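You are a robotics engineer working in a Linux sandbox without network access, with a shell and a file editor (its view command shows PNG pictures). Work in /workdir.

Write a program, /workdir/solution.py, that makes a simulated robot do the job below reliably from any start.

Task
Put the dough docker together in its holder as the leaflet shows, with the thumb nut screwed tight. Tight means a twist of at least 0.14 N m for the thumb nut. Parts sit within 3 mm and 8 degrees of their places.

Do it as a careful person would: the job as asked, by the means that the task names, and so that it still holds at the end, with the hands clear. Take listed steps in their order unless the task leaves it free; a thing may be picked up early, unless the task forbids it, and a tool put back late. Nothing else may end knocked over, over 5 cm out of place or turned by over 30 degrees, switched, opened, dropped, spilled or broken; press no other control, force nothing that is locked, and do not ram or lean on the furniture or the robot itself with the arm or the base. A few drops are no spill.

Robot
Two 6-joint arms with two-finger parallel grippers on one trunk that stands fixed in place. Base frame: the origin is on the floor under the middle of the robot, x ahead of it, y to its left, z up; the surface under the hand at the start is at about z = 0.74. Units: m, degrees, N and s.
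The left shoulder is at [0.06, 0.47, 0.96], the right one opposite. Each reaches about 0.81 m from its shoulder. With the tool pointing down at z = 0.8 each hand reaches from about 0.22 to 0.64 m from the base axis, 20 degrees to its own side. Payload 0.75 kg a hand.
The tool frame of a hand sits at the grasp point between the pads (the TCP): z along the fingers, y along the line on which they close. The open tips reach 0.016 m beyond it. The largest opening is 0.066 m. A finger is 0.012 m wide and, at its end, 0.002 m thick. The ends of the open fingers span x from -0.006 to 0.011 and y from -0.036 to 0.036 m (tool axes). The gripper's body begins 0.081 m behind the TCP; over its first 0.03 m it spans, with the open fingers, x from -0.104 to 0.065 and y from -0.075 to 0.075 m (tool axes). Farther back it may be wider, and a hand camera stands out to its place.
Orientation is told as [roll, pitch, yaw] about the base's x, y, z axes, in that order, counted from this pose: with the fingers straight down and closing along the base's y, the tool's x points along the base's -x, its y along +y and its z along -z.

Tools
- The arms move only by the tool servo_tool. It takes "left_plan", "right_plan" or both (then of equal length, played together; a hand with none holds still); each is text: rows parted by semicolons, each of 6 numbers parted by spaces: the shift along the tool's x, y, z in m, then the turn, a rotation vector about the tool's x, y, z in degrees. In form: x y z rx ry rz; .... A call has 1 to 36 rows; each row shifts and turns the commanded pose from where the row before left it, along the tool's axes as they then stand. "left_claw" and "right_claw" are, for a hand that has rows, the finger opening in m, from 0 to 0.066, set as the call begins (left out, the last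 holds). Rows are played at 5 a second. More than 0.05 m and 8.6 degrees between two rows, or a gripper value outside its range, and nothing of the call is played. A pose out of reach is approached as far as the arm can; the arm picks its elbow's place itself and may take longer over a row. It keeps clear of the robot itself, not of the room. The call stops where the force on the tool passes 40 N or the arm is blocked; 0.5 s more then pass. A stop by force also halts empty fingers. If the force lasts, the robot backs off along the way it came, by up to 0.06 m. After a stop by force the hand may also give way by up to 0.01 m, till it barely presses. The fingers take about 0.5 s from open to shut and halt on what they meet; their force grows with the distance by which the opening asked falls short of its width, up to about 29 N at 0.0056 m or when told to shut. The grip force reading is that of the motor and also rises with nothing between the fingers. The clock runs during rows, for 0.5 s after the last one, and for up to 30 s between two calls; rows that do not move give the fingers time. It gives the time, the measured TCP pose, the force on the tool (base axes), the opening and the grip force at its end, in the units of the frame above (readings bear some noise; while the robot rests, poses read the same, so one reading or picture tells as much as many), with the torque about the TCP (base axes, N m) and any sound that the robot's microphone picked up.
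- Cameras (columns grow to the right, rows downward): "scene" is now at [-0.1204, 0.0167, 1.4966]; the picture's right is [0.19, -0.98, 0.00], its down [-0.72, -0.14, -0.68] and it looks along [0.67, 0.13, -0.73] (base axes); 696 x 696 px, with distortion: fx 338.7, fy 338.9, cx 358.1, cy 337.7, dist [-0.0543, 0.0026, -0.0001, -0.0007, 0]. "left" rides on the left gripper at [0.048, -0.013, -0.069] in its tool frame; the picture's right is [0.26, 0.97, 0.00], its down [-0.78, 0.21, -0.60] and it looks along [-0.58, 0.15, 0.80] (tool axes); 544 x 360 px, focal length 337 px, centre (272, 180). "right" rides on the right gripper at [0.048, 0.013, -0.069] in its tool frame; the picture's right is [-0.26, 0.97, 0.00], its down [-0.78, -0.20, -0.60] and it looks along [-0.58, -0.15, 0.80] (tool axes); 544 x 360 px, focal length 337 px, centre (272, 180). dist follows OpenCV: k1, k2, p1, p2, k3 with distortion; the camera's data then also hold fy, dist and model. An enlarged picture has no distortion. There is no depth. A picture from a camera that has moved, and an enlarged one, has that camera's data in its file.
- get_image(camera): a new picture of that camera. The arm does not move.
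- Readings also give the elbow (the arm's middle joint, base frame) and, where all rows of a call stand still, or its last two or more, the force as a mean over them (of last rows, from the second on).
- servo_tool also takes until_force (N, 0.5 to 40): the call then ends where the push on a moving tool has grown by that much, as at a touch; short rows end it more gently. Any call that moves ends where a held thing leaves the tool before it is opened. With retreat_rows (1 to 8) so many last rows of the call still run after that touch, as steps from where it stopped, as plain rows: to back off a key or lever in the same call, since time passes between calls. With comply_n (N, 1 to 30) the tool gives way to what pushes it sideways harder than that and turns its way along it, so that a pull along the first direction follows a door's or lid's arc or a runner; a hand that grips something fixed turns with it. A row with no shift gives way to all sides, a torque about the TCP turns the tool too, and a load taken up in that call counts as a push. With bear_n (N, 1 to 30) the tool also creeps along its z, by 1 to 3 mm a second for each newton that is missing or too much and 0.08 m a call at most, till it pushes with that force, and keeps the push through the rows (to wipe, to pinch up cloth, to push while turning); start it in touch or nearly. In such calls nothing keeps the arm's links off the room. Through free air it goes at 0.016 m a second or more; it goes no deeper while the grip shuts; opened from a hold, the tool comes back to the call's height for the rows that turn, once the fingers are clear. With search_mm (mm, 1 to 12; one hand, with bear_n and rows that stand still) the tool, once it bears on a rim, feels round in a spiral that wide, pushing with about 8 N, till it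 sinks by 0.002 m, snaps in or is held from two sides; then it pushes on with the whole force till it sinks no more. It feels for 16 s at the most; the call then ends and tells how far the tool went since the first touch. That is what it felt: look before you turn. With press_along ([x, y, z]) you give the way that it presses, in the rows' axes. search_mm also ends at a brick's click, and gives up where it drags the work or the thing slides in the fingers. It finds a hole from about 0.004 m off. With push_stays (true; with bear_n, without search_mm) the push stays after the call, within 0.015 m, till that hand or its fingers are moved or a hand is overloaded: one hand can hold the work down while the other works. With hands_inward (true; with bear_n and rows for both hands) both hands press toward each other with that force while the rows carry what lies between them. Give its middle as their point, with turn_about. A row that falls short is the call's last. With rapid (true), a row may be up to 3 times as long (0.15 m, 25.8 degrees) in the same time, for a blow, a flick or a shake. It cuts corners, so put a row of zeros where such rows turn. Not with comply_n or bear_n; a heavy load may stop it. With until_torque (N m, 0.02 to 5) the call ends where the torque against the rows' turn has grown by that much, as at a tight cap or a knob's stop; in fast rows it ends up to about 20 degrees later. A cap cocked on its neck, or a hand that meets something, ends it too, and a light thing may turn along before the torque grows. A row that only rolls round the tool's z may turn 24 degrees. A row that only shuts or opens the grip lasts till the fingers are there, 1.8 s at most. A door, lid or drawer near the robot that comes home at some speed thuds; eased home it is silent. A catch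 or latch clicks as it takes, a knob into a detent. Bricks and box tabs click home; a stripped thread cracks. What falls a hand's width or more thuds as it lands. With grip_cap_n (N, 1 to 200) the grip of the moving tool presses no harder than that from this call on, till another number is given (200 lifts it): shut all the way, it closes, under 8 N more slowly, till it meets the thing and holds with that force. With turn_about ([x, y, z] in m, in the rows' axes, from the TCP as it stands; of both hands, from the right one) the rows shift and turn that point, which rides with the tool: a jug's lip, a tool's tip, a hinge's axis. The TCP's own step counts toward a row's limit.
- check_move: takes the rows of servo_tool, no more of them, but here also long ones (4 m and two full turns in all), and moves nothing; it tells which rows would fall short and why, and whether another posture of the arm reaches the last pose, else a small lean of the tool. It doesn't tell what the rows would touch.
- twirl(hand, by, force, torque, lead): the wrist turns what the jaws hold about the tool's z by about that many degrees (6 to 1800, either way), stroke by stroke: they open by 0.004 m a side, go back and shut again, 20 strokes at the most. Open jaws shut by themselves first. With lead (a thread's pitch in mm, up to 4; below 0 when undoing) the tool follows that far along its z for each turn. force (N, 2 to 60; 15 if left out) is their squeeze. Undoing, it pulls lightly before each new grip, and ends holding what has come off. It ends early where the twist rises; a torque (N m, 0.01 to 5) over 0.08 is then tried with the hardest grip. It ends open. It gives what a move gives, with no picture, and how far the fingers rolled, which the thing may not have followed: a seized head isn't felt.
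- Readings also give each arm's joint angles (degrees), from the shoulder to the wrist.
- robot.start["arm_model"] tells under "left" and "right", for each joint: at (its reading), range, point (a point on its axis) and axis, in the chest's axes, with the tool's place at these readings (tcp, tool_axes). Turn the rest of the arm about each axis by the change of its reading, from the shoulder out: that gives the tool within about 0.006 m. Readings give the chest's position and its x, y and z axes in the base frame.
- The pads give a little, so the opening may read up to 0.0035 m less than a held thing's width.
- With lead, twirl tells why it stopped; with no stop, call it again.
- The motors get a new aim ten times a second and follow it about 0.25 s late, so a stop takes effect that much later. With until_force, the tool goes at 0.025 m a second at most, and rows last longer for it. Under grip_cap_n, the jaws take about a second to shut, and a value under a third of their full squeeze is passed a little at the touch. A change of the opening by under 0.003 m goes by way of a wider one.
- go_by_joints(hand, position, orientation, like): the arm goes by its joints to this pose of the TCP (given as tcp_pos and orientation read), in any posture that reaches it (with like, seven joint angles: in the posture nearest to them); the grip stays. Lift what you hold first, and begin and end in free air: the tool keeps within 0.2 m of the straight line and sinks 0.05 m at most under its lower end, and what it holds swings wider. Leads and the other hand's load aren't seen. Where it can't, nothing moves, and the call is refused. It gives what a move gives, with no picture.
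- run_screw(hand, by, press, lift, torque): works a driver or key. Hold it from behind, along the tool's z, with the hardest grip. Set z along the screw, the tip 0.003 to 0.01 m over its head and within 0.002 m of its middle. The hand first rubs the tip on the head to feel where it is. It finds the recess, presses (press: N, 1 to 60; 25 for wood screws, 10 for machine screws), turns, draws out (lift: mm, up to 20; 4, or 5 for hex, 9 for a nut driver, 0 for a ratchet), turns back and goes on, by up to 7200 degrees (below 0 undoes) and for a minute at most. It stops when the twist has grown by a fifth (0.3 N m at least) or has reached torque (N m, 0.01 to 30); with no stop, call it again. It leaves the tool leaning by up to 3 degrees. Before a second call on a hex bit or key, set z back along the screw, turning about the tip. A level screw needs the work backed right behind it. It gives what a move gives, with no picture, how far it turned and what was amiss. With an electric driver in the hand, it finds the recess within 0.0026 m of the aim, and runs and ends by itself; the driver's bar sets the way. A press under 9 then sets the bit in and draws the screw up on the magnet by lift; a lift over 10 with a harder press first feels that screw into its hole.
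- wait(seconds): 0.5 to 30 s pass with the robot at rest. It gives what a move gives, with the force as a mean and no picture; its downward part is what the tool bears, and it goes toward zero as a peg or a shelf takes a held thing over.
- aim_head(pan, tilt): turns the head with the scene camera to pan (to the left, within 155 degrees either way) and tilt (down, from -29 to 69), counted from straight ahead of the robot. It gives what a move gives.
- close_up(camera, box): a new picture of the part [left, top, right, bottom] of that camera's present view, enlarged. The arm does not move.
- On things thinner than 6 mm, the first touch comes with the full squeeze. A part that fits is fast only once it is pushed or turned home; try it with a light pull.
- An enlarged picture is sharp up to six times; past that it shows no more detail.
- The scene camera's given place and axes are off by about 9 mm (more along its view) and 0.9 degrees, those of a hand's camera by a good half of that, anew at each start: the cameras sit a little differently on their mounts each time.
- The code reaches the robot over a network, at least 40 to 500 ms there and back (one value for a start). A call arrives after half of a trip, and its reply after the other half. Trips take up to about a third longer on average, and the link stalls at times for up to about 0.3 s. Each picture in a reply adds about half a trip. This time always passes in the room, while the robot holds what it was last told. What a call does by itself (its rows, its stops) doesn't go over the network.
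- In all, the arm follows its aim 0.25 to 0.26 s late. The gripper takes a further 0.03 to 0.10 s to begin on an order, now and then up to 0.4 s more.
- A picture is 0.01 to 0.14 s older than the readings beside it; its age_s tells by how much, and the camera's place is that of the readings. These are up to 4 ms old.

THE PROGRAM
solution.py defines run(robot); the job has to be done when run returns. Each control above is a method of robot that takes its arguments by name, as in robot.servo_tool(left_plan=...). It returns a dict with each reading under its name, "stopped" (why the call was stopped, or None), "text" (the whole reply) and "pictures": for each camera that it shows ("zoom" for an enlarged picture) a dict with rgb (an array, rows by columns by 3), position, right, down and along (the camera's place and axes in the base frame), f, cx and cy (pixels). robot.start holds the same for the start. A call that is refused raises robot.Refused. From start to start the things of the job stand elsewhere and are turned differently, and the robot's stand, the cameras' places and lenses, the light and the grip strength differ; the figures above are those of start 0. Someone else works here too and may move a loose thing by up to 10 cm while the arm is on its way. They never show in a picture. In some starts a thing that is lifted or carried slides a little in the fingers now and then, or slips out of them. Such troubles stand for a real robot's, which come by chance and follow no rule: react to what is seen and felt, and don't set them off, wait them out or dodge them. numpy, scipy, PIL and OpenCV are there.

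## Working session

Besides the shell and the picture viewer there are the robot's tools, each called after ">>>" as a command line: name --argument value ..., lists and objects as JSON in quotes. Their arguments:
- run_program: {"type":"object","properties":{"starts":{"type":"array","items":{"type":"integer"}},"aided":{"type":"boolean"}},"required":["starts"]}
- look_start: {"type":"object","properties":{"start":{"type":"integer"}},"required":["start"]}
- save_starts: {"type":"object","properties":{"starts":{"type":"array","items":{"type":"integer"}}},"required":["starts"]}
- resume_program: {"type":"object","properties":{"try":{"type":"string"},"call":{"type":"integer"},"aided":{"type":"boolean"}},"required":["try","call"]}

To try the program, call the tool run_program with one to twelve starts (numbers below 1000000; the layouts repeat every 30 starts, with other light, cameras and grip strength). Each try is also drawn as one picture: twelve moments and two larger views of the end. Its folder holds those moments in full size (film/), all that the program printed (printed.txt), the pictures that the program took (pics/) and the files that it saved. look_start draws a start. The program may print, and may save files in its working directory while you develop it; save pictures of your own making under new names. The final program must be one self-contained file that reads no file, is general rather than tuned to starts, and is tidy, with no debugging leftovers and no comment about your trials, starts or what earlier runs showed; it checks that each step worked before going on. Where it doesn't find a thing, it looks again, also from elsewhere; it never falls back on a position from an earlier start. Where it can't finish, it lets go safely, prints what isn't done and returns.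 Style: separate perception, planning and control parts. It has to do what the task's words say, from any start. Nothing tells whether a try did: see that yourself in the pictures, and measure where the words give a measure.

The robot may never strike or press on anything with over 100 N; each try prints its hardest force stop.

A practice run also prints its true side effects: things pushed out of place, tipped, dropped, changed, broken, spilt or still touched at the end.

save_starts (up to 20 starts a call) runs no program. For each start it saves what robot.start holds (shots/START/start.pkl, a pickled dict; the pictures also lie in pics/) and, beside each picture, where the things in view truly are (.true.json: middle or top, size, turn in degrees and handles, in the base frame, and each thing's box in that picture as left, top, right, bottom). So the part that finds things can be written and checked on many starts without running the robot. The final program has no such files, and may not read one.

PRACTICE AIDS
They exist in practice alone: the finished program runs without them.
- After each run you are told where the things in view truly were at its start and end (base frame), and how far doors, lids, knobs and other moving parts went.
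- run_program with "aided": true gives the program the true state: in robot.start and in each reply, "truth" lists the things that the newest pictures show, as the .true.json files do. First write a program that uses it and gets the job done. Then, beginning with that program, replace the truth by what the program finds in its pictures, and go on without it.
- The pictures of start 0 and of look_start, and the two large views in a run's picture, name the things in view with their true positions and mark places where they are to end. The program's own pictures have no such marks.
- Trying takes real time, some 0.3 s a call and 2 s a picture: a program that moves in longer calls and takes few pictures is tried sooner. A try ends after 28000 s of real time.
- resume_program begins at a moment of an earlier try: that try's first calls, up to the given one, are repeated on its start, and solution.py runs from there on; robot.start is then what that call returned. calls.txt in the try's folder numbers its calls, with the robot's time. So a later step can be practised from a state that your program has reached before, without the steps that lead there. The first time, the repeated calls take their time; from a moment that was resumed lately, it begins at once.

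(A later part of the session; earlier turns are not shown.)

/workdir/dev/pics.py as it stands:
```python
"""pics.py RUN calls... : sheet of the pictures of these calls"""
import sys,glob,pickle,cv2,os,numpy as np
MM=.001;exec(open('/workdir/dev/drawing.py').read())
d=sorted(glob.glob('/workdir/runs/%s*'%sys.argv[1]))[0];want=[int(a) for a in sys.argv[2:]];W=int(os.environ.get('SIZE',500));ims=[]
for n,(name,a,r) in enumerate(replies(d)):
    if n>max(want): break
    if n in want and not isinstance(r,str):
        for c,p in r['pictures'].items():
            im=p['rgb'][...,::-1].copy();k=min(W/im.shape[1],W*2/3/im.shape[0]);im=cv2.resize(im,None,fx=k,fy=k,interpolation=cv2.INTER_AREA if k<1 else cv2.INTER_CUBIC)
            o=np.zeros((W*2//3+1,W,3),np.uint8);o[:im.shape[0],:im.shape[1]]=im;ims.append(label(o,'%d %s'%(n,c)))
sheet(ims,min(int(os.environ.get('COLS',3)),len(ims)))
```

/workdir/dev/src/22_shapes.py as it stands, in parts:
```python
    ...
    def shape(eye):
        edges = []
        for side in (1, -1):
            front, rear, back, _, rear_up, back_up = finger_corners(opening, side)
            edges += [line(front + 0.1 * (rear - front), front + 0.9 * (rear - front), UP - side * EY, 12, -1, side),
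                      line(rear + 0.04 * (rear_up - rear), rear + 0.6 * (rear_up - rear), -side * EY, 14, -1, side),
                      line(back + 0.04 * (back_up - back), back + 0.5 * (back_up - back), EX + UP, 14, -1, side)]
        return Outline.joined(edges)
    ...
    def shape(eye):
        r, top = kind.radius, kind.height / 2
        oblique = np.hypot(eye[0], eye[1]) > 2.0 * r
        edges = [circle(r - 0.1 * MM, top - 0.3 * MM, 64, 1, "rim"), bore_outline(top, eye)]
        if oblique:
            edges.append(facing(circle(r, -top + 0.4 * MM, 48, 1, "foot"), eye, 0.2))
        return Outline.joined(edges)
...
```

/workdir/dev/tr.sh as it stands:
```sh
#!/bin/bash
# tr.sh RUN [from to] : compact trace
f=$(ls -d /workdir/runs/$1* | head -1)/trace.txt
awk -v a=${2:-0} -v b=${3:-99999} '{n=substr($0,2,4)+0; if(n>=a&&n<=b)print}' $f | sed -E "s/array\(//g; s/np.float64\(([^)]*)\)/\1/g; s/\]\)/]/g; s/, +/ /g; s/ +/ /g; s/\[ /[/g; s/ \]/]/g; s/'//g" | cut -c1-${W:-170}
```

```bash
cd /workdir; f(){ echo "== $1"; W=190 dev/tr.sh 020_start$1 $2 $3 | grep -v -E " \+ |lower|survey|stack|axle \["; }; f 5 346 395 | grep -v -E "miss|tip"; f 8 163 168; f 8 352 374; f 3 42 48; f 6 118 129; f 12 172 178; f 4 52 64
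```

```text
== 5
[347 695.6] fit pin wheel 0.9 ([1.6 3.8 -0.8] [4.2 1.4] 9.2) {pins: 0.92 rim: 0.96 exit: 0.23 bore: 1.0}
[347 695.6] squared 8.0 -1.2
[349 698.1] fit pin wheel 0.05 ([1.4 -4.9 0.] [4.6 2.1] 9.4) {pins: 0.01 rim: 0.1 exit: 0.0 bore: 0.06}
[350 698.1] fit pin wheel 0.05 ([12. -3.5 -7.6] [4.2 1.7] 3.9) {pins: 0.04 rim: 0.06 exit: 0.08 bore: 0.06}
[352 701.9] TROUBLE the pin wheel cant be made out from close by
[352 701.9] === part 11 pin wheel [228. 107.9 746.] left heading 30.0 tilt 35.0 station 150.4 0.0 cost 1.4
[357 712.8] fit wheel spacer 1.0 ([0.3 0.3 -0.8] [1.5 -0.5] -0.0) {rim: 1.0}
[360 722.8] fit pin wheel 0.11 ([-18.4 1.7 9.3] [-0.5 -0.] -10.0) {pins: 0.09 rim: 0.19 exit: 0.09 bore: 0.0}
[361 722.8] TROUBLE a pin wheel is not where it was
[367 740.6] holder by hand 0.55 ([412.3 -46.5 716.7] [-1.1 0.4])
[368 750.4] === part 11 pin wheel [250.1 -26.1 746.] left heading 35.0 tilt 25.0 station 150.4 0.0 cost 0.5
[373 760.2] fit wheel spacer 1.0 ([0.2 -0.3 -1.3] [1.5 -1.2] -0.0) {rim: 1.0}
[376 772.5] fit pin wheel 0.03 ([-15.1 7.6 -8.] [0. 0.2] 0.6) {pins: 0.03 rim: 0.04 exit: 0.08 bore: 0.0}
[377 772.5] TROUBLE a pin wheel is not where it was
[383 790.3] holder by hand 0.64 ([395.9 -24.3 731.1] [0.4 -1.])
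[386 806.3] holder by hand 0.59 ([417.8 -44.7 715.7] [-2.8 3.6])
[386 806.3] === part 11 pin wheel [250. -3.7 746.] right heading 30.0 tilt 20.0 station 210.4 0.0 cost 0.2
[390 815.8] fit wheel spacer 0.97 ([0.2 -0.1 -0.4] [-1.8 2.3] -0.0) {rim: 1.0 foot: 0.85}
[392 824.2] fit pin wheel 0.16 ([-11.4 11.7 -7.9] [0.2 -0.2] -14.0) {pins: 0.16 rim: 0.25 exit: 0.0 bore: 0.03}
[393 824.2] TROUBLE a pin wheel is not where it was
== 8
[163 321.8] miss [0.9 -0.9 -1.8] F [-4.2 3.2 1.4]
[164 321.8] fit pin wheel 0.01 ([-6.7 0.2 0.8] [-1.2 -1.1] 3.7) {exit: 0.0 bore: 0.0 rim: 0.0 pins: 0.03}
[165 321.8] fit pin wheel 0.01 ([-1.6 6. -1.9] [-1.5 -1.2] -1.8) {exit: 0.0 bore: 0.0 rim: 0.0 pins: 0.03}
[167 325.1] TROUBLE the pin wheel cant be made out from close by
[167 325.1] === part 5 pin wheel [475.8 70.7 746.] left heading 70.0 tilt 25.0 station 150.6 0.0 cost 0.2
== 8
[353 696.4] fit wheel spacer 0.95 ([-0.1 0.9 0.1] [3.6 -7.6] -0.0) {foot: 1.0 exit: 0.85 bore: 1.0 rim: 0.94}
[354 698.1] miss [0.3 -2.1 3.1] F [4.8 -4.6 -0.6]
[355 699.1] miss [1.7 1.6 -0.6] F [4.5 -3.8 -0.8]
[356 700.2] miss [0.8 1. -0.2] F [3.0 -3.3 -0.9]
[358 702.9] on tip [-0.4 -1.9 -3.] [0.0 0.4 6.1] -0.7
[360 704.4] fit wheel spacer 0.99 ([-0.2 0.4 -0.2] [4.2 -9.3] 0.0) {foot: 1.0 exit: 1.0 bore: 1.0 rim: 0.98}
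[361 706.1] miss [0.4 -1.5 3.1] F [3.0 -4.2 -1.7]
[362 707.1] miss [0.3 0. 0.8] F [4.4 -3.4 -1.2]
[363 708.2] miss [0.3 0.1 1.] F [2.3 -2.9 -2.2]
[365 710.9] on tip [0.8 -0.8 -1.5] [1.7 0.8 6.5] -0.7
[367 712.4] fit wheel spacer 0.96 ([0. -0.3 0.9] [3.7 -0.5] 0.0) {foot: 1.0 exit: 0.91 bore: 1.0 rim: 0.93}
[368 713.7] miss [-1. -0.7 1.1] F [0.3 -0.6 1.0]
[369 714.7] miss [-0.9 0.4 -2.] F [-1.3 1.2 1.5]
[370 715.8] miss [-0.7 -0.3 -0.4] F [-3.8 4.1 0.7]
[372 718.5] on tip [2.1 -2.2 -0.6] [-0.2 0.7 5.4] 0.2
[373 720.0] TROUBLE the wheel spacer does not go on the axle
== 3
[42 91.5] miss [-0.9 0.3 -2.8] F [-5.3 -3.6 0.5]
[43 92.6] miss [0. 0.8 0.5] F [-6.3 -3.8 0.5]
[44 92.6] fit end bush 0.0 None {}
[45 92.6] fit end bush 0.0 None {}
[47 95.9] TROUBLE the end bush cant be made out from close by
[47 95.9] === part 0 end bush [389.1 -173.6 745.5] right heading 170.0 tilt 30.0 station 210.0 0.0 cost 1.2
== 6
[120 200.1] fit thumb nut 0.68 ([1. -0.1 0.5] [3.1 -0.6] 2.5) {foot: 0.85 rim: 0.57}
[121 201.8] === part 0 end bush [291.8 56. 745.5] left heading 260.0 tilt 15.0 station 160.0 0.0 cost 0.6
[124 208.2] tip 0.47 ([412.9 136.9 943.7] [13.4 1.3 10.7] [0.1 -2.5]) {face: 0.5 cone: 0.28 flanks: 0.64}
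[126 209.5] tip 0.41 ([409.3 137.1 942.5] [13.6 0.1 9.5] [-1.2 -2.1]) {face: 0.34 cone: 0.31 flanks: 0.61}
[128 210.9] tip 0.38 ([408.8 131.4 929.2] [16.8 -6.9 -3.8] [-1.7 -1.8]) {face: 0.28 cone: 0.31 flanks: 0.57}
[128 210.9] TROUBLE the axles tip cant be made out
[128 210.9] === part 0 end bush [291.8 56. 745.5] left heading 260.0 tilt 15.0 station 110.0 0.0 cost 0.6
== 12
[173 388.6] tip 0.55 ([452.9 33.2 918.1] [3.8 12.3 -10.3] [1.8 -0.4]) {face: 0.44 cone: 0.44 flanks: 0.82}
[175 390.7] tip 0.63 ([461.3 28.4 899.3] [8.4 -4.8 -18.8] [0.6 0.3]) {face: 0.62 cone: 0.56 flanks: 0.71}
[176 390.7] fit pin wheel 0.72 ([-3.2 -3.7 33.3] [0. -7.3] -1.0) {pins: 0.67 rim: 0.79}
[177 390.7] fit wheel spacer 0.08 ([1.4 -0.1 7.] [0.6 0.3] -0.0) {rim: 0.08}
[177 390.7] TROUBLE the pin wheel does not show at its place on the axle
[177 390.7] === part 4 wheel spacer [392.4 194.2 744.9] left heading 0.0 tilt 20.0 station 110.0 0.0 cost 0.1
== 4
[52 103.3] miss [-0.6 -1.1 -2.6] F [-5.4 -2.8 1.4]
[53 104.4] miss [-1.1 -0.3 -0.9] F [-6.8 -2.0 1.9]
[54 104.4] fit end bush 0.94 ([2.9 1.8 -0.2] [-3.2 -1.1] 0.0) {rim: 1.0 exit: 0.58 foot: 1.0 bore: 1.0}
[55 105.9] miss [0.6 -0.1 0.9] F [0.5 0.7 1.0]
[56 107.0] miss [-0.7 0.7 -1.4] F [-2.7 -0.8 1.7]
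[57 108.2] miss [-0.8 -0.8 -2.8] F [-4.8 -2.1 1.4]
[59 110.9] touch [3.2 1.3 3.] [-5.8 -1.9 1.6]
[60 115.4] dragged [-0.2 0.8 -3.4] [-3.1 -0.7 0.8]
[62 116.9] fit end bush 0.0 None {}
[63 118.3] TROUBLE the end bush is not where it was left
```

```bash
cd /workdir; for a in "5 347 349 360 361 376 392" "8 164 353 360 367 162 165" ; do set -- $a; s=$1; shift; SIZE=400 COLS=6 python3 dev/pics.py 020_start$s $@; cp /tmp/a.png /tmp/p$s.png; done; SIZE=400 COLS=6 python3 dev/pics.py 020_start3 40 41 44 45; cp /tmp/a.png /tmp/p3.png; SIZE=400 COLS=6 python3 dev/pics.py 020_start4 54 62;cp /tmp/a.png /tmp/p4.png; python3 - <<'EOF'
import cv2,numpy as np
ims=[cv2.imread(f'/tmp/p{k}.png') for k in (5,8,3,4)]
tiles=[]
for im in ims:
    for x in range(0,im.shape[1],400): tiles.append(im[:267,x:x+400])
while len(tiles)%4: tiles.append(tiles[0]*0)
cv2.imwrite('/tmp/a.png',np.vstack([np.hstack(tiles[i:i+4]) for i in range(0,len(tiles),4)]))
EOF
```

```text
(no output)
```

View /tmp/a.png

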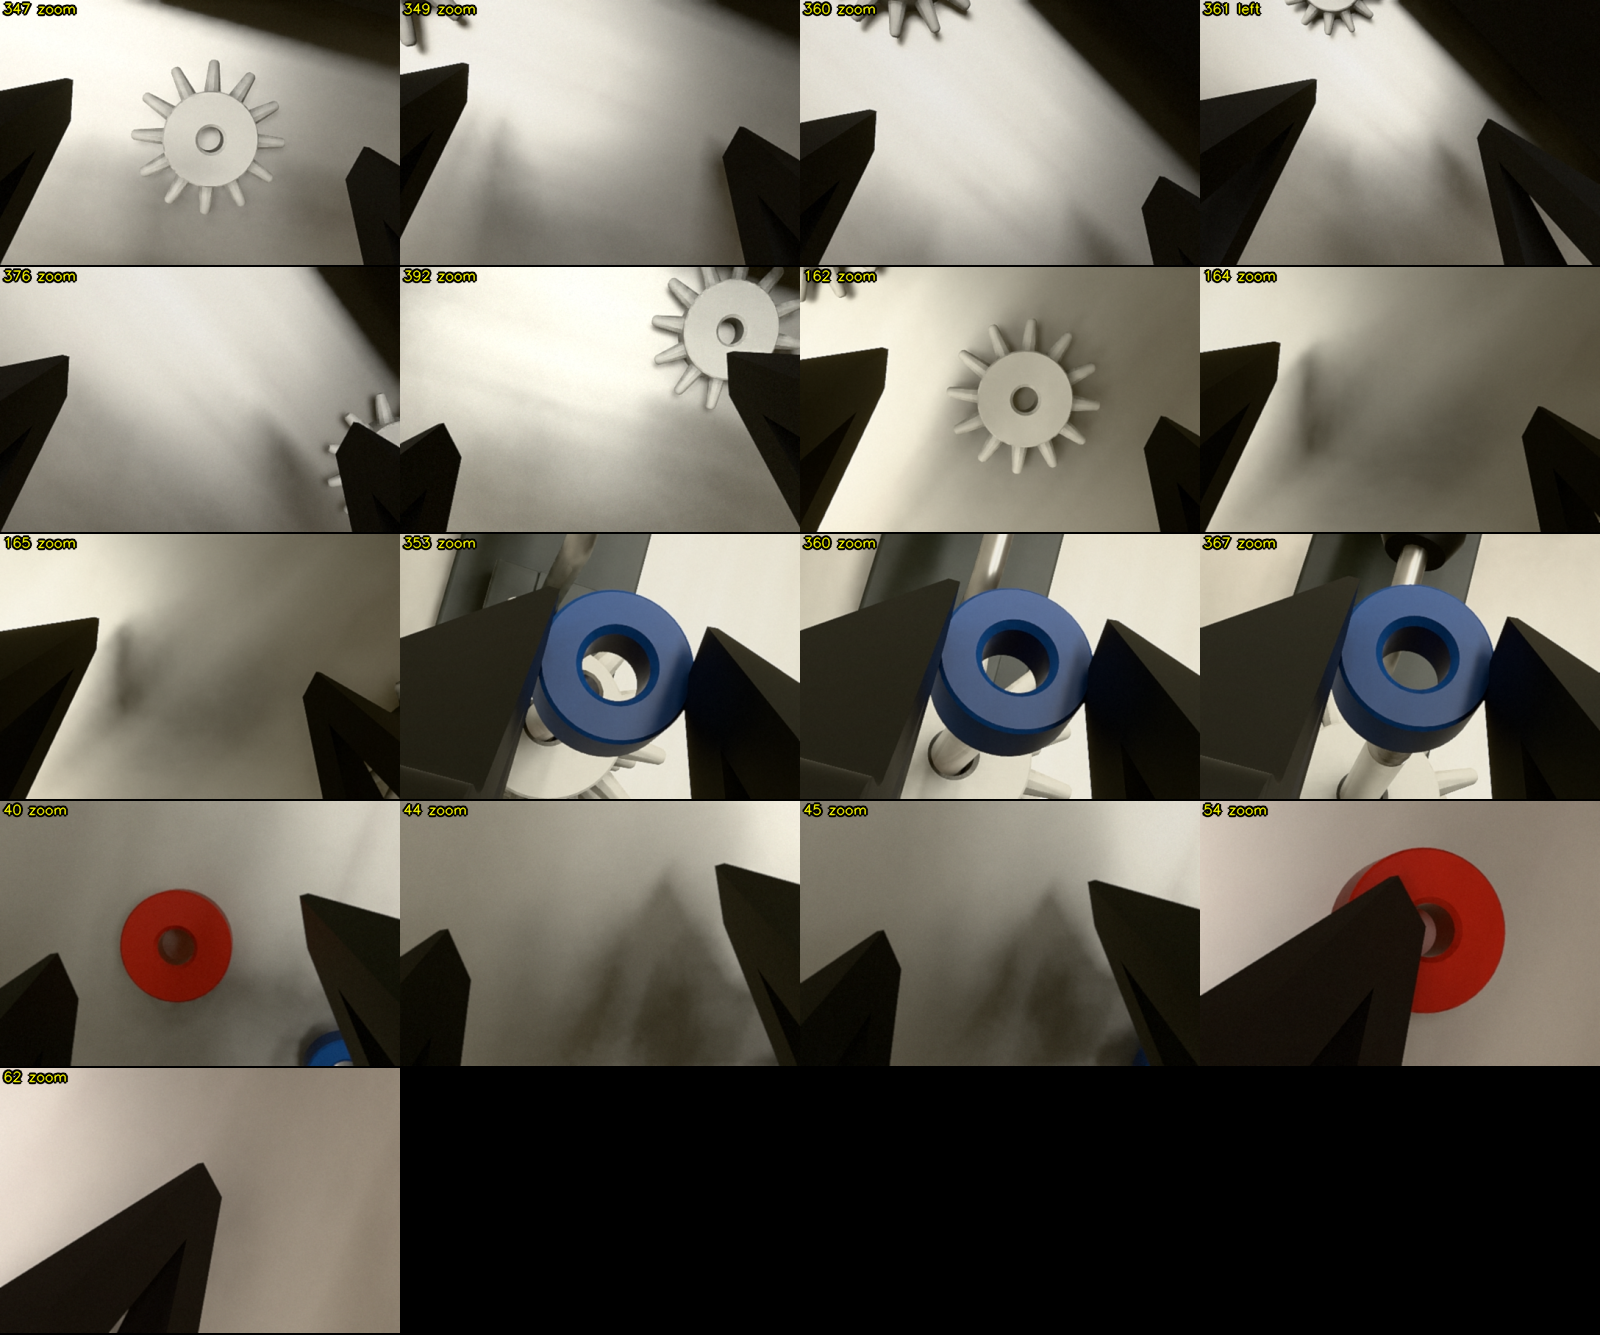

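```bash
cd /workdir; W=190 dev/tr.sh 020_start8 0 420 | grep -E "===|tip|axle \[|stack" | tail -42 | cut -c1-150; cat dev/drawing.py
```

```text
[199 398.1] tip 0.98 ([396.7 -19.4 937.3] [-1.3 0.7 2.3] [-1.5 -0.6]) {face: 0.97 flanks: 1.0 cone: 0.97}
[200 398.1] stack 6 -0.9
[200 398.1] axle [396.6 -19.5 937.9] [-0.8 -0.6] q [58.2 35.4 69.3 -18.2 49.3 -143.2]
[218 434.5] on tip [0.8 0.6 -3.3] [-1.6 -0.3 5.4] 0.2
[225 441.8] on tip [-0.3 0.7 -5.] [0.5 0.4 2.2] 2.0
[230 456.8] === part 7 pin wheel [323.7 232. 746.] left heading 245.0 tilt 25.0 station 150.6 0.0 cost 0.2
[234 467.1] tip 0.92 ([406.7 -29.8 933.7] [0.1 -0.1 0.6] [0.4 -0.7]) {face: 1.0 flanks: 1.0 cone: 0.78}
[235 467.1] stack 7 1.1
[235 467.1] axle [406.7 -30. 932.9] [0.5 -0.8] q [-59.5 49.2 45.1 13.3 64.1 146.5]
[253 495.5] on tip [-0.6 -1.2 -9.7] [0.4 -0.7 2.0] -0.5
[258 511.6] === part 8 wheel spacer [337.9 -220. 744.9] right heading 255.0 tilt 35.0 station 200.0 0.0 cost 3.1
[262 521.6] tip 0.92 ([395.6 -17.8 936.3] [-1. 1.7 -1.6] [-1. -0.6]) {face: 1.0 flanks: 0.75 cone: 1.0}
[263 521.6] stack 8 -0.6
[263 521.6] axle [395.4 -17.7 936.6] [-1.1 0.6] q [61.5 35.6 70.5 -29.5 50.1 -124.1]
[282 566.1] on tip [-0.1 0.5 -7.6] [0.1 0.6 1.1] 1.4
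[287 580.5] === part 9 pin wheel [418.2 229.1 746.] left heading 230.0 tilt 25.0 station 150.6 0.0 cost 0.2
[291 590.4] tip 0.91 ([406.9 -29.5 933.8] [0.2 0.5 0.9] [0.4 -0.5]) {face: 1.0 flanks: 1.0 cone: 0.75}
[292 590.4] stack 9 1.5
[292 590.4] axle [406.8 -29.6 932.9] [0.4 -0.5] q [-59.4 49. 45.1 13.4 64.2 146.4]
[300 603.4] === part 9 pin wheel [499.9 271.4 746.] left heading 255.0 tilt 25.0 station 150.6 0.0 cost 0.2
[304 617.0] tip 0.91 ([406.9 -29.5 933.8] [0.1 0.1 0.9] [0.4 -0.6]) {face: 1.0 flanks: 1.0 cone: 0.75}
[305 617.0] stack 9 1.3
[305 617.0] axle [406.9 -29.7 933.] [0.3 -0.5] q [-59.5 49.1 45.1 13.6 64.4 146.2]
[324 648.3] on tip [0.4 -0.6 -6.6] [1.5 -1.1 1.9] -1.9
[327 653.9] === part 10 wheel spacer [469.2 -33.2 744.9] left heading 80.0 tilt 40.0 station 95.0 0.0 cost 4.4
[331 666.6] tip 0.86 ([404.2 -29. 929.9] [-2.7 0.7 -3.1] [1.7 -1.]) {face: 1.0 flanks: 0.86 cone: 0.72}
[332 666.6] stack 10 1.5
[332 666.6] axle [404.8 -29.5 928.7] [2.7 -1.2] q [-47.4 42.3 62.9 -32.8 46. -125.4]
[351 694.9] on tip [1.1 -1.9 -1.9] [1.1 0.8 5.1] -0.1
[358 702.9] on tip [-0.4 -1.9 -3.] [0.0 0.4 6.1] -0.7
[365 710.9] on tip [0.8 -0.8 -1.5] [1.7 0.8 6.5] -0.7
[372 718.5] on tip [2.1 -2.2 -0.6] [-0.2 0.7 5.4] 0.2
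[382 735.1] === part 10 wheel spacer [493.1 66.8 744.9] left heading 85.0 tilt 25.0 station 145.0 0.0 cost 0.2
[386 747.6] tip 0.77 ([407. -29.3 935.6] [2.2 0.2 6.9] [-1.9 -1.5]) {face: 1.0 flanks: 0.71 cone: 0.59}
[388 749.2] tip 0.95 ([406.6 -29.3 933.1] [-0.3 0. -2.5] [0.4 -0.7]) {face: 1.0 flanks: 0.93 cone: 0.91}
[389 749.2] stack 10 0.4
[389 749.2] axle [407. -29.3 932.9] [1.7 0.2] q [-58.5 47.7 47.5 10.3 62.3 153.7]
[407 788.3] on tip [-0.3 -0.1 -6.4] [-0.2 -2.1 1.9] -1.9
[410 792.8] === part 11 pin wheel [367.8 50.9 746.] left heading 80.0 tilt 25.0 station 150.6 0.0 cost 0.2
[412 794.1] tip 0.89 ([406.9 -29.5 934.3] [-0.1 -0.3 1.4] [0.7 -0.3]) {face: 1.0 flanks: 0.89 cone: 0.78}
[413 794.1] stack 11 1.8
[413 794.1] axle [406.8 -29.7 933.2] [0.3 -0.2] q [-59.4 48.2 46.8 13.8 63.4 146.1]
def draw(view,shape,pose,crop=None,hidden=None,size=400,im=None,gamma=.8):
    o,P,N=visible_outline(view,shape,pose,hidden)
    if crop is None:
        lo,hi=P.min(0),P.max(0);c=(lo+hi)/2;w=(hi-lo).max()*1.25
    else: c,w=crop
    k=size/w;M=np.array([[k,0,size/2-k*c[0]+(k-1)/2],[0,k,size/2-k*c[1]+(k-1)/2]])
    if im is None:
        im=cv2.warpAffine(np.ascontiguousarray(view.rgb[...,::-1]),M,(size,size),flags=cv2.INTER_CUBIC);im=(255*(im/255.)**gamma).astype(np.uint8)
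    for p in P:
        q=(p-c)*k+size/2-.5;cv2.circle(im,(int(q[0]*16),int(q[1]*16)),20,(0,255,0),-1,cv2.LINE_AA,4)
    return im
def label(im,t,row=0):
    cv2.putText(im,t,(3,13+14*row),0,.45,(0,0,0),3,cv2.LINE_AA);cv2.putText(im,t,(3,13+14*row),0,.45,(0,255,255),1,cv2.LINE_AA);return im
def sheet(ims,cols,out='/tmp/a.png'):
    while len(ims)%cols: ims=ims+[np.zeros_like(ims[0])]
    cv2.imwrite(out,np.vstack([np.hstack(ims[i:i+cols]) for i in range(0,len(ims),cols)]))
def residuals(view,shape,channel,pose,reach=.8*MM):
    o,P,N=visible_outline(view,shape,pose,None);s=view.scale(pose.p)
    d,c=find_edges(view.channel(channel),P,N,o.signs,reach*s,np.clip(.13*MM*s,.8,2))
    return {g:(round(float(np.median(d[(o.groups==g)&(c>4)])/s/MM),2),int(np.median(c[o.groups==g]))) for g in set(o.groups) if ((o.groups==g)&(c>4)).any()}

def replies(run_dir):
    f=open(run_dir+'/replies.pkl','rb')
    while True:
        try: name,args,r=pickle.load(f)
        except EOFError: return
        if not isinstance(r,str):
            for p in r['pictures'].values(): p['rgb']=cv2.imdecode(p['rgb'],1)
        yield name,args,r
```

```bash
cd /workdir; for s in 1 3 5 6 8 9 12; do echo "== $s"; W=150 dev/tr.sh 020_start$s | grep -E "part 13|turn |on tip" | awk '/part 13/{p=1} p' > /tmp/n.txt; head -2 /tmp/n.txt; tail -5 /tmp/n.txt; grep "true nut" runs/020_start$s/trace.txt | tail -1; done; for s in 1 3 4 5 6 7 8 9 12 17; do echo -n "$s: "; grep -E "=== part|on tip" runs/020_start$s/trace.txt | awk '/=== part/{if(NR>1)printf "%d ",n; n=0} /on tip/{n++} END{print n}'; done
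```

```text
== 1
[470 1064.9] === part 13 thumb nut [337.3 -123.2 750.] left heading 330.0 tilt -30.0 station 35.0 180.0 cost 2.4
[509 1133.3] on tip [-0.2 0.3 -0.5] [0.1 -0.2 6.3] 0.7
[662 1473.0] turn -0.1 F [1.4 -2.0 0.0] T [-0.28 0.01 -0.01] w 28.6 lag [-0.1 -2.2 -0. 0.7 0.3 0.1]
[663 1474.2] turn -2.2 F [2.9 -4.9 0.5] T [-0.12 -0.01 0.21] w 28.6 lag [-0.1 -2.6 0.7 0.8 -0.4 0.4]
[664 1475.3] turn -2.9 F [3.2 -5.0 -0.4] T [0.06 -0.09 0.23] w 28.6 lag [-0.2 -2.6 0.5 0.2 -0.4 0.4]
[665 1476.5] turn -2.9 F [3.9 -5.7 0.2] T [0.28 -0.04 0.26] w 28.4 lag [-0.2 -2.5 0.6 0.6 -0.6 0.2]
[666 1477.6] turn -3.0 F [3.3 -5.0 -0.2] T [0.15 -0.01 0.32] w 28.4 lag [-0.1 -2.4 0.2 0.2 -0.4 0.5]
[ 654 1461.2]       true nut [0.4, 0.07, 0.934] -54.0 0 {}
== 3
[430 871.5] === part 13 thumb nut [396.2 -110.7 750.] right heading 0.0 tilt -30.0 station 90.0 90.0 cost 4.1
[461 925.5] on tip [0.2 -0.4 -0.5] [6.7 7.2 3.1] -1.1
[723 1395.1] turn -2.9 F [6.5 5.0 0.9] T [-0.03 0.11 0.03] w 28.3 lag [0.2 -2.6 -0.8 -0.7 0.1 0.8]
[724 1396.0] turn -2.6 F [6.1 5.0 0.4] T [-0.05 0.12 0.18] w 28.3 lag [0.2 -2.4 -1.3 -0.9 0.6 1.5]
[725 1396.9] turn -3.0 F [5.9 4.7 1.0] T [-0.02 0.18 0.23] w 28.0 lag [0.2 -2.3 -1.4 -0.6 0.8 1.3]
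[726 1397.8] turn -3.0 F [5.1 4.1 1.1] T [0.01 0.1 0.24] w 28.0 lag [0.2 -2.5 -1.1 -0.6 0.5 1.2]
[727 1398.7] turn -2.9 F [5.1 4.4 0.4] T [-0.03 0.1 0.31] w 28.0 lag [0.2 -2.5 -1. -0.5 0.4 1.3]
[ 716 1386.2]       true nut [0.449, 0.02, 0.934] 171.0 0 {}
== 5
[470 1012.1] === part 13 thumb nut [295.6 -139.2 750.] right heading 285.0 tilt -15.0 station 115.0 135.0 cost 1.3
[503 1065.2] on tip [-0.5 -0.2 -1.2] [6.5 7.2 1.4] 10.2
[693 1383.3] turn 0.1 F [3.7 4.5 11.2] T [-0.18 0.14 0.07] w 29.0 lag [-0. -0.1 -1.5 0.1 1. 0.2]
[694 1384.1] turn 0.0 F [-4.6 -5.3 1.1] T [0.15 -0.18 -0.06] w 29.0 lag [-0.1 0.7 -2.9 0.1 1.8 0.3]
[695 1384.9] turn -0.1 F [3.9 5.3 2.6] T [0.12 0.06 0.06] w 29.0 lag [0.1 -1.9 -1.1 -0.2 0.6 0.4]
[696 1385.7] turn -2.0 F [6.5 7.6 4.7] T [-0.1 0.17 0.25] w 29.0 lag [0. -1.6 -1.6 -0.1 1. 1.4]
[697 1386.5] turn -3.1 F [6.4 7.5 3.2] T [-0.12 0.17 0.3] w 29.0 lag [0. -1.6 -1.7 -0. 1.1 1.3]
[ 687 1376.0]       true nut [0.403, -0.031, 0.934] 96.0 1 {}
== 6
[487 774.6] === part 13 thumb nut [473.2 215.8 750.] left heading 90.0 tilt 5.0 station 345.0 180.0 cost 0.2
[517 825.4] on tip [0.9 -0. -2.8] [2.2 -1.2 8.5] 1.3
[691 1115.8] turn -3.2 F [-1.8 2.5 1.0] T [0.04 0.08 0.12] w 28.8 lag [0.2 -0.5 -0.2 0.2 -0.3 0.9]
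[692 1116.6] turn -3.1 F [-2.2 3.4 -0.3] T [0.01 0.04 0.1] w 28.6 lag [0.2 -0.5 -0.2 0.1 -0.3 0.8]
[693 1117.4] turn -3.5 F [-2.4 2.6 -0.3] T [0.0 0.09 0.06] w 28.4 lag [0.3 -0.5 -0.2 0.1 -0.3 0.3]
[694 1118.2] turn -2.0 F [-2.9 3.0 0.5] T [0.0 0.06 0.21] w 28.2 lag [0.2 -0.5 -0.2 0.3 -0.2 1.2]
[695 1119.0] turn -2.7 F [4.0 -4.0 1.1] T [0.1 0.11 0.29] w 28.2 lag [0.2 -2.6 0.4 0.2 -0.6 1.5]
[ 679 1103.6]       true nut [0.403, 0.12, 0.934] 131.0 1 {}
== 8
[462 901.3] === part 13 thumb nut [476. -383.1 750.] right heading 265.0 tilt -10.0 station 110.0 135.0 cost 0.8
[495 957.8] on tip [0.1 0.4 -0.6] [3.7 5.4 5.4] 1.4
[714 1315.8] turn -2.6 F [2.7 4.5 6.3] T [-0.29 0.3 0.22] w 27.9 lag [0.3 -2.3 -0.3 -0.6 0.3 1.2]
[715 1316.7] turn -2.7 F [2.9 6.2 5.6] T [-0.18 0.24 0.24] w 27.9 lag [0.3 -2.3 -0.2 -0.5 0.2 1.4]
[716 1317.5] turn -3.0 F [2.0 4.8 4.1] T [-0.11 0.26 0.27] w 27.9 lag [0.3 -2.4 -0. -0.5 0.1 1.3]
[717 1318.4] turn -2.8 F [1.2 5.3 4.1] T [-0.03 0.22 0.28] w 27.9 lag [0.2 -2.5 0.1 -0.5 -0.1 1.4]
[718 1319.2] turn -2.8 F [1.8 4.2 4.6] T [-0.16 0.27 0.32] w 27.9 lag [0.3 -2.3 -0.3 -0.6 0.3 1.6]
[ 704 1305.2]       true nut [0.403, -0.031, 0.934] -178.0 1 {}
== 9
[345 589.9] === part 13 thumb nut [339.1 -99.9 750.] left heading 300.0 tilt -20.0 station 15.0 135.0 cost 1.1
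[377 634.7] on tip [0.1 -0. -1.5] [3.9 -6.8 3.0] -0.2
[593 987.5] turn 0.6 F [5.4 -5.6 -0.7] T [-0.13 -0.03 0.01] w 29.0 lag [-1. -3.9 1.3 0.4 -0.2 -0.9]
[594 988.2] turn -0.4 F [3.0 -5.6 -0.2] T [0.08 0.04 0.09] w 29.0 lag [-0.3 -3.6 1. 0.3 -0.2 -0.3]
[595 989.0] turn -1.9 F [4.3 -6.9 0.3] T [-0.08 -0.05 0.26] w 29.0 lag [-0.5 -4.1 1.9 0.4 -0.9 0.4]
[596 989.9] turn -3.0 F [4.2 -5.8 1.0] T [0.05 0.01 0.28] w 29.0 lag [-0.4 -3.8 1.6 0.2 -0.6 0.5]
[597 990.7] turn -2.9 F [4.0 -6.5 0.4] T [0.06 0.01 0.29] w 29.0 lag [-0.5 -3.6 1.4 0.2 -0.4 0.6]
[ 586  979.1]       true nut [0.451, 0.07, 0.934] -5.0 0 {}
== 12
[418 900.7] === part 13 thumb nut [331.6 -132.3 750.] left heading 295.0 tilt -25.0 station 350.0 90.0 cost 2.4
[445 951.5] on tip [0.5 -0.3 -0.1] [-1.4 1.4 6.6] 0.9
[687 1440.4] turn -3.1 F [4.0 -7.8 -0.3] T [0.12 0.02 0.08] w 28.4 lag [-0.1 -3.1 0.3 0.4 -0.6 -0.2]
[688 1441.6] turn -2.7 F [4.2 -6.3 0.4] T [0.22 0.03 0.18] w 28.1 lag [-0.1 -3. 0.2 0.4 -0.5 0.]
[689 1442.7] turn -2.6 F [4.4 -7.2 -0.5] T [0.08 0.02 0.25] w 28.1 lag [-0.1 -3.1 0.4 0.4 -0.8 0.3]
[690 1443.9] turn -2.8 F [4.8 -7.1 0.1] T [0.28 -0.02 0.23] w 28.1 lag [-0.2 -3.1 0.3 0.6 -0.8 0.3]
[691 1445.0] turn -2.8 F [3.3 -5.9 -0.5] T [0.14 0.09 0.29] w 28.1 lag [-0.1 -3. 0.2 0.2 -0.7 0.6]
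[ 673 1419.9]       true nut [0.454, 0.02, 0.934] 119.0 1 {}
1: 0 1 1 1 1 1 1 1 1 2 1 1 1 1 1
3: 0 1 1 1 1 1 1 1 0 1 1 0 1 1 1 1 1
4: 1 1 1 1 1 1 1 1 1 1 1 0 0
5: 1 1 1 1 1 1 1 1 1 1 1 0 0 0 0 1 1 1
6: 0 1 1 2 1 1 1 2 1 1 1 1 1 2 1
7: 0 1 1 0 0 1 1 0 1 0 0 0 0 1 0
8: 1 1 1 1 2 0 1 2 1 1 0 1 4 1 1 1 1
9: 1 1 1 1 1 1 1 1 1 1 1 1 1 1
12: 1 1 1 1 0 1 1 1 1 1 1 3 1 1 1
17: 1 1 1 0 0 1 0 1 0 1 0
```

```bash
cd /workdir; wc -l dev/src/*.py; cat dev/build.sh; cat dev/harness.py; cat dev/ed.py
```

```text
   304 dev/src/10_geometry.py
   241 dev/src/20_outline.py
   115 dev/src/22_shapes.py
   172 dev/src/24_cameras.py
   132 dev/src/26_survey.py
   348 dev/src/40_planning.py
   142 dev/src/42_strategy.py
   189 dev/src/50_control.py
   266 dev/src/52_hand.py
   122 dev/src/53_nut.py
   128 dev/src/54_survey.py
   117 dev/src/60_job.py
  2276 total
#!/bin/bash
# build.sh "[experiment.py ...]" [RUN CALL] : dev build into solution.py
cd /workdir
cat dev/src/*.py $1 dev/harness.py > solution.py
if [ -n "$2" ]; then echo "RESUME = ('$2', $3)" >> solution.py; else echo "RESUME = None" >> solution.py; fi
python3 -m py_compile solution.py


# ---- DEV HARNESS ----
import pickle, glob, os, time as _time
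np.set_printoptions(precision=4, suppress=True, linewidth=200)
cv2.setNumThreads(1)
_T = {"n": 0, "t": 0.0, "out": None, "truth": [], "arms": {}, "cmd": {}}
def note(*a):
    f = _T["out"] or open("trace.txt", "a")
    print(f"[{_T['n']:4d} {_T['t']:6.1f}]", *a, file=f, flush=True)
def mm(v): return np.round(np.asarray(v) / MM, 1)
def dg(v): return np.round(np.asarray(v) / DEG, 1)
def show(*a, **k): pass
_arm_init = Arm.__init__
def _registered(self, link, hand):
    _arm_init(self, link, hand); _T["arms"][hand] = self
Arm.__init__ = _registered
def _records(run_dir):
    f = open(run_dir + "/replies.pkl", "rb")
    while True:
        try: yield pickle.load(f)
        except EOFError: return
def _decoded(r):
    return {**r, "pictures": {c: {**p, "rgb": cv2.imdecode(p["rgb"], 1)} for c, p in r["pictures"].items()}}
def _track(name, k, r):
    """Follow the recorded command, so that changed code resumes with the true one."""
    def pose(p, o): return Pose(vec(*p), Rotation.from_euler("xyz", o, degrees=True).as_matrix() @ TOOL_DOWN)
    for h, arm in _T["arms"].items():
        if name == "go_by_joints" and k["hand"] == h: _T["cmd"][h] = pose(k["position"], k["orientation"])
        elif name == "servo_tool" and h + "_plan" in k and h in _T["cmd"]:
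            for row in k[h + "_plan"].split(";"):
                x = np.array(row.split(), float); _T["cmd"][h] = _T["cmd"][h] @ Pose(x[:3], turn(x[3:] * DEG))
            if r["stopped"] or "out of reach" in r["text"]: _T["cmd"][h] = pose(r[h + "_tcp_pos"], r[h + "_orientation"])
        else: continue
        arm.command = arm.kinematics.inverse(_T["cmd"][h])
class Recorder:
    def __init__(s, robot):
        s.robot, s.start, s.Refused = robot, robot.start, robot.Refused
        s.f = open("replies.pkl", "wb"); s.upto = 0
        if RESUME:
            s.old = _records(sorted(glob.glob("/workdir/runs/%s*" % RESUME[0]))[0]); s.upto = RESUME[1]
            s.start = _decoded(next(s.old)[2]); s.old_names = [e[0] for e in _records(sorted(glob.glob("/workdir/runs/%s*" % RESUME[0]))[0])][1:]
        s.keep("start", {}, s.start)
    def keep(s, name, args, r):
        e = dict(r); e["pictures"] = {c: {**p, "rgb": cv2.imencode(".png", np.asarray(p["rgb"]))[1]} for c, p in r.get("pictures", {}).items()}
        pickle.dump((name, args, e), s.f); s.f.flush()
        if r.get("truth"): _T["truth"] = r["truth"]
    def __getattr__(s, name):
        def call(**k):
            _T["n"] += 1
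            if _T["n"] <= s.upto:
                e = next(s.old); assert e[0] == name, ("DIVERGED", _T["n"], e[0], name)
                if isinstance(e[2], str):
                    pickle.dump(e, s.f); raise s.Refused(e[2])
                r, k = _decoded(e[2]), e[1]; _track(name, k, r)
            else:
                try: r = getattr(s.robot, name)(**k)
                except s.Refused as x:
                    pickle.dump((name, k, "refused: %s" % x), s.f); note("REFUSED", name, x); raise
            _T["t"] = r.get("time", _T["t"]); s.keep(name, k, r)
            for l in r["text"].split("\n"):
                if l.startswith("heard"): note(l)
            if name == "close_up" and r.get("truth") and "nut" in _T.get("watch", "nut"):
                for t in r["truth"]:
                    if t["name"] == "thumb nut" and t["centre"][2] > 0.85: note("      true nut", t["centre"], t["yaw"], t["tilt"], {k: v for k, v in t.items() if k not in ("name", "centre", "yaw", "tilt", "size", "box", "foot_top_z")})
            return r
        return call
_run = run
def run(robot):
    _run(Recorder(robot))

Job.MOST_TROUBLES = 5
def sub(p,*pairs):
    p='/workdir/dev/src/'+p;s=open(p).read()
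    for a,b in pairs:
        assert s.count(a)==1,(p,s.count(a),a)
        s=s.replace(a,b)
    open(p,'w').write(s)
def between(p,a,b,new):
    """replace from the start of a up to (not including) b; b=None: to the end"""
    p='/workdir/dev/src/'+p;s=open(p).read();assert s.count(a)==1,(p,s.count(a),a)
    i=s.index(a);j=len(s) if b is None else s.index(b,i+1)
    open(p,'w').write(s[:i]+new+s[j:])
```

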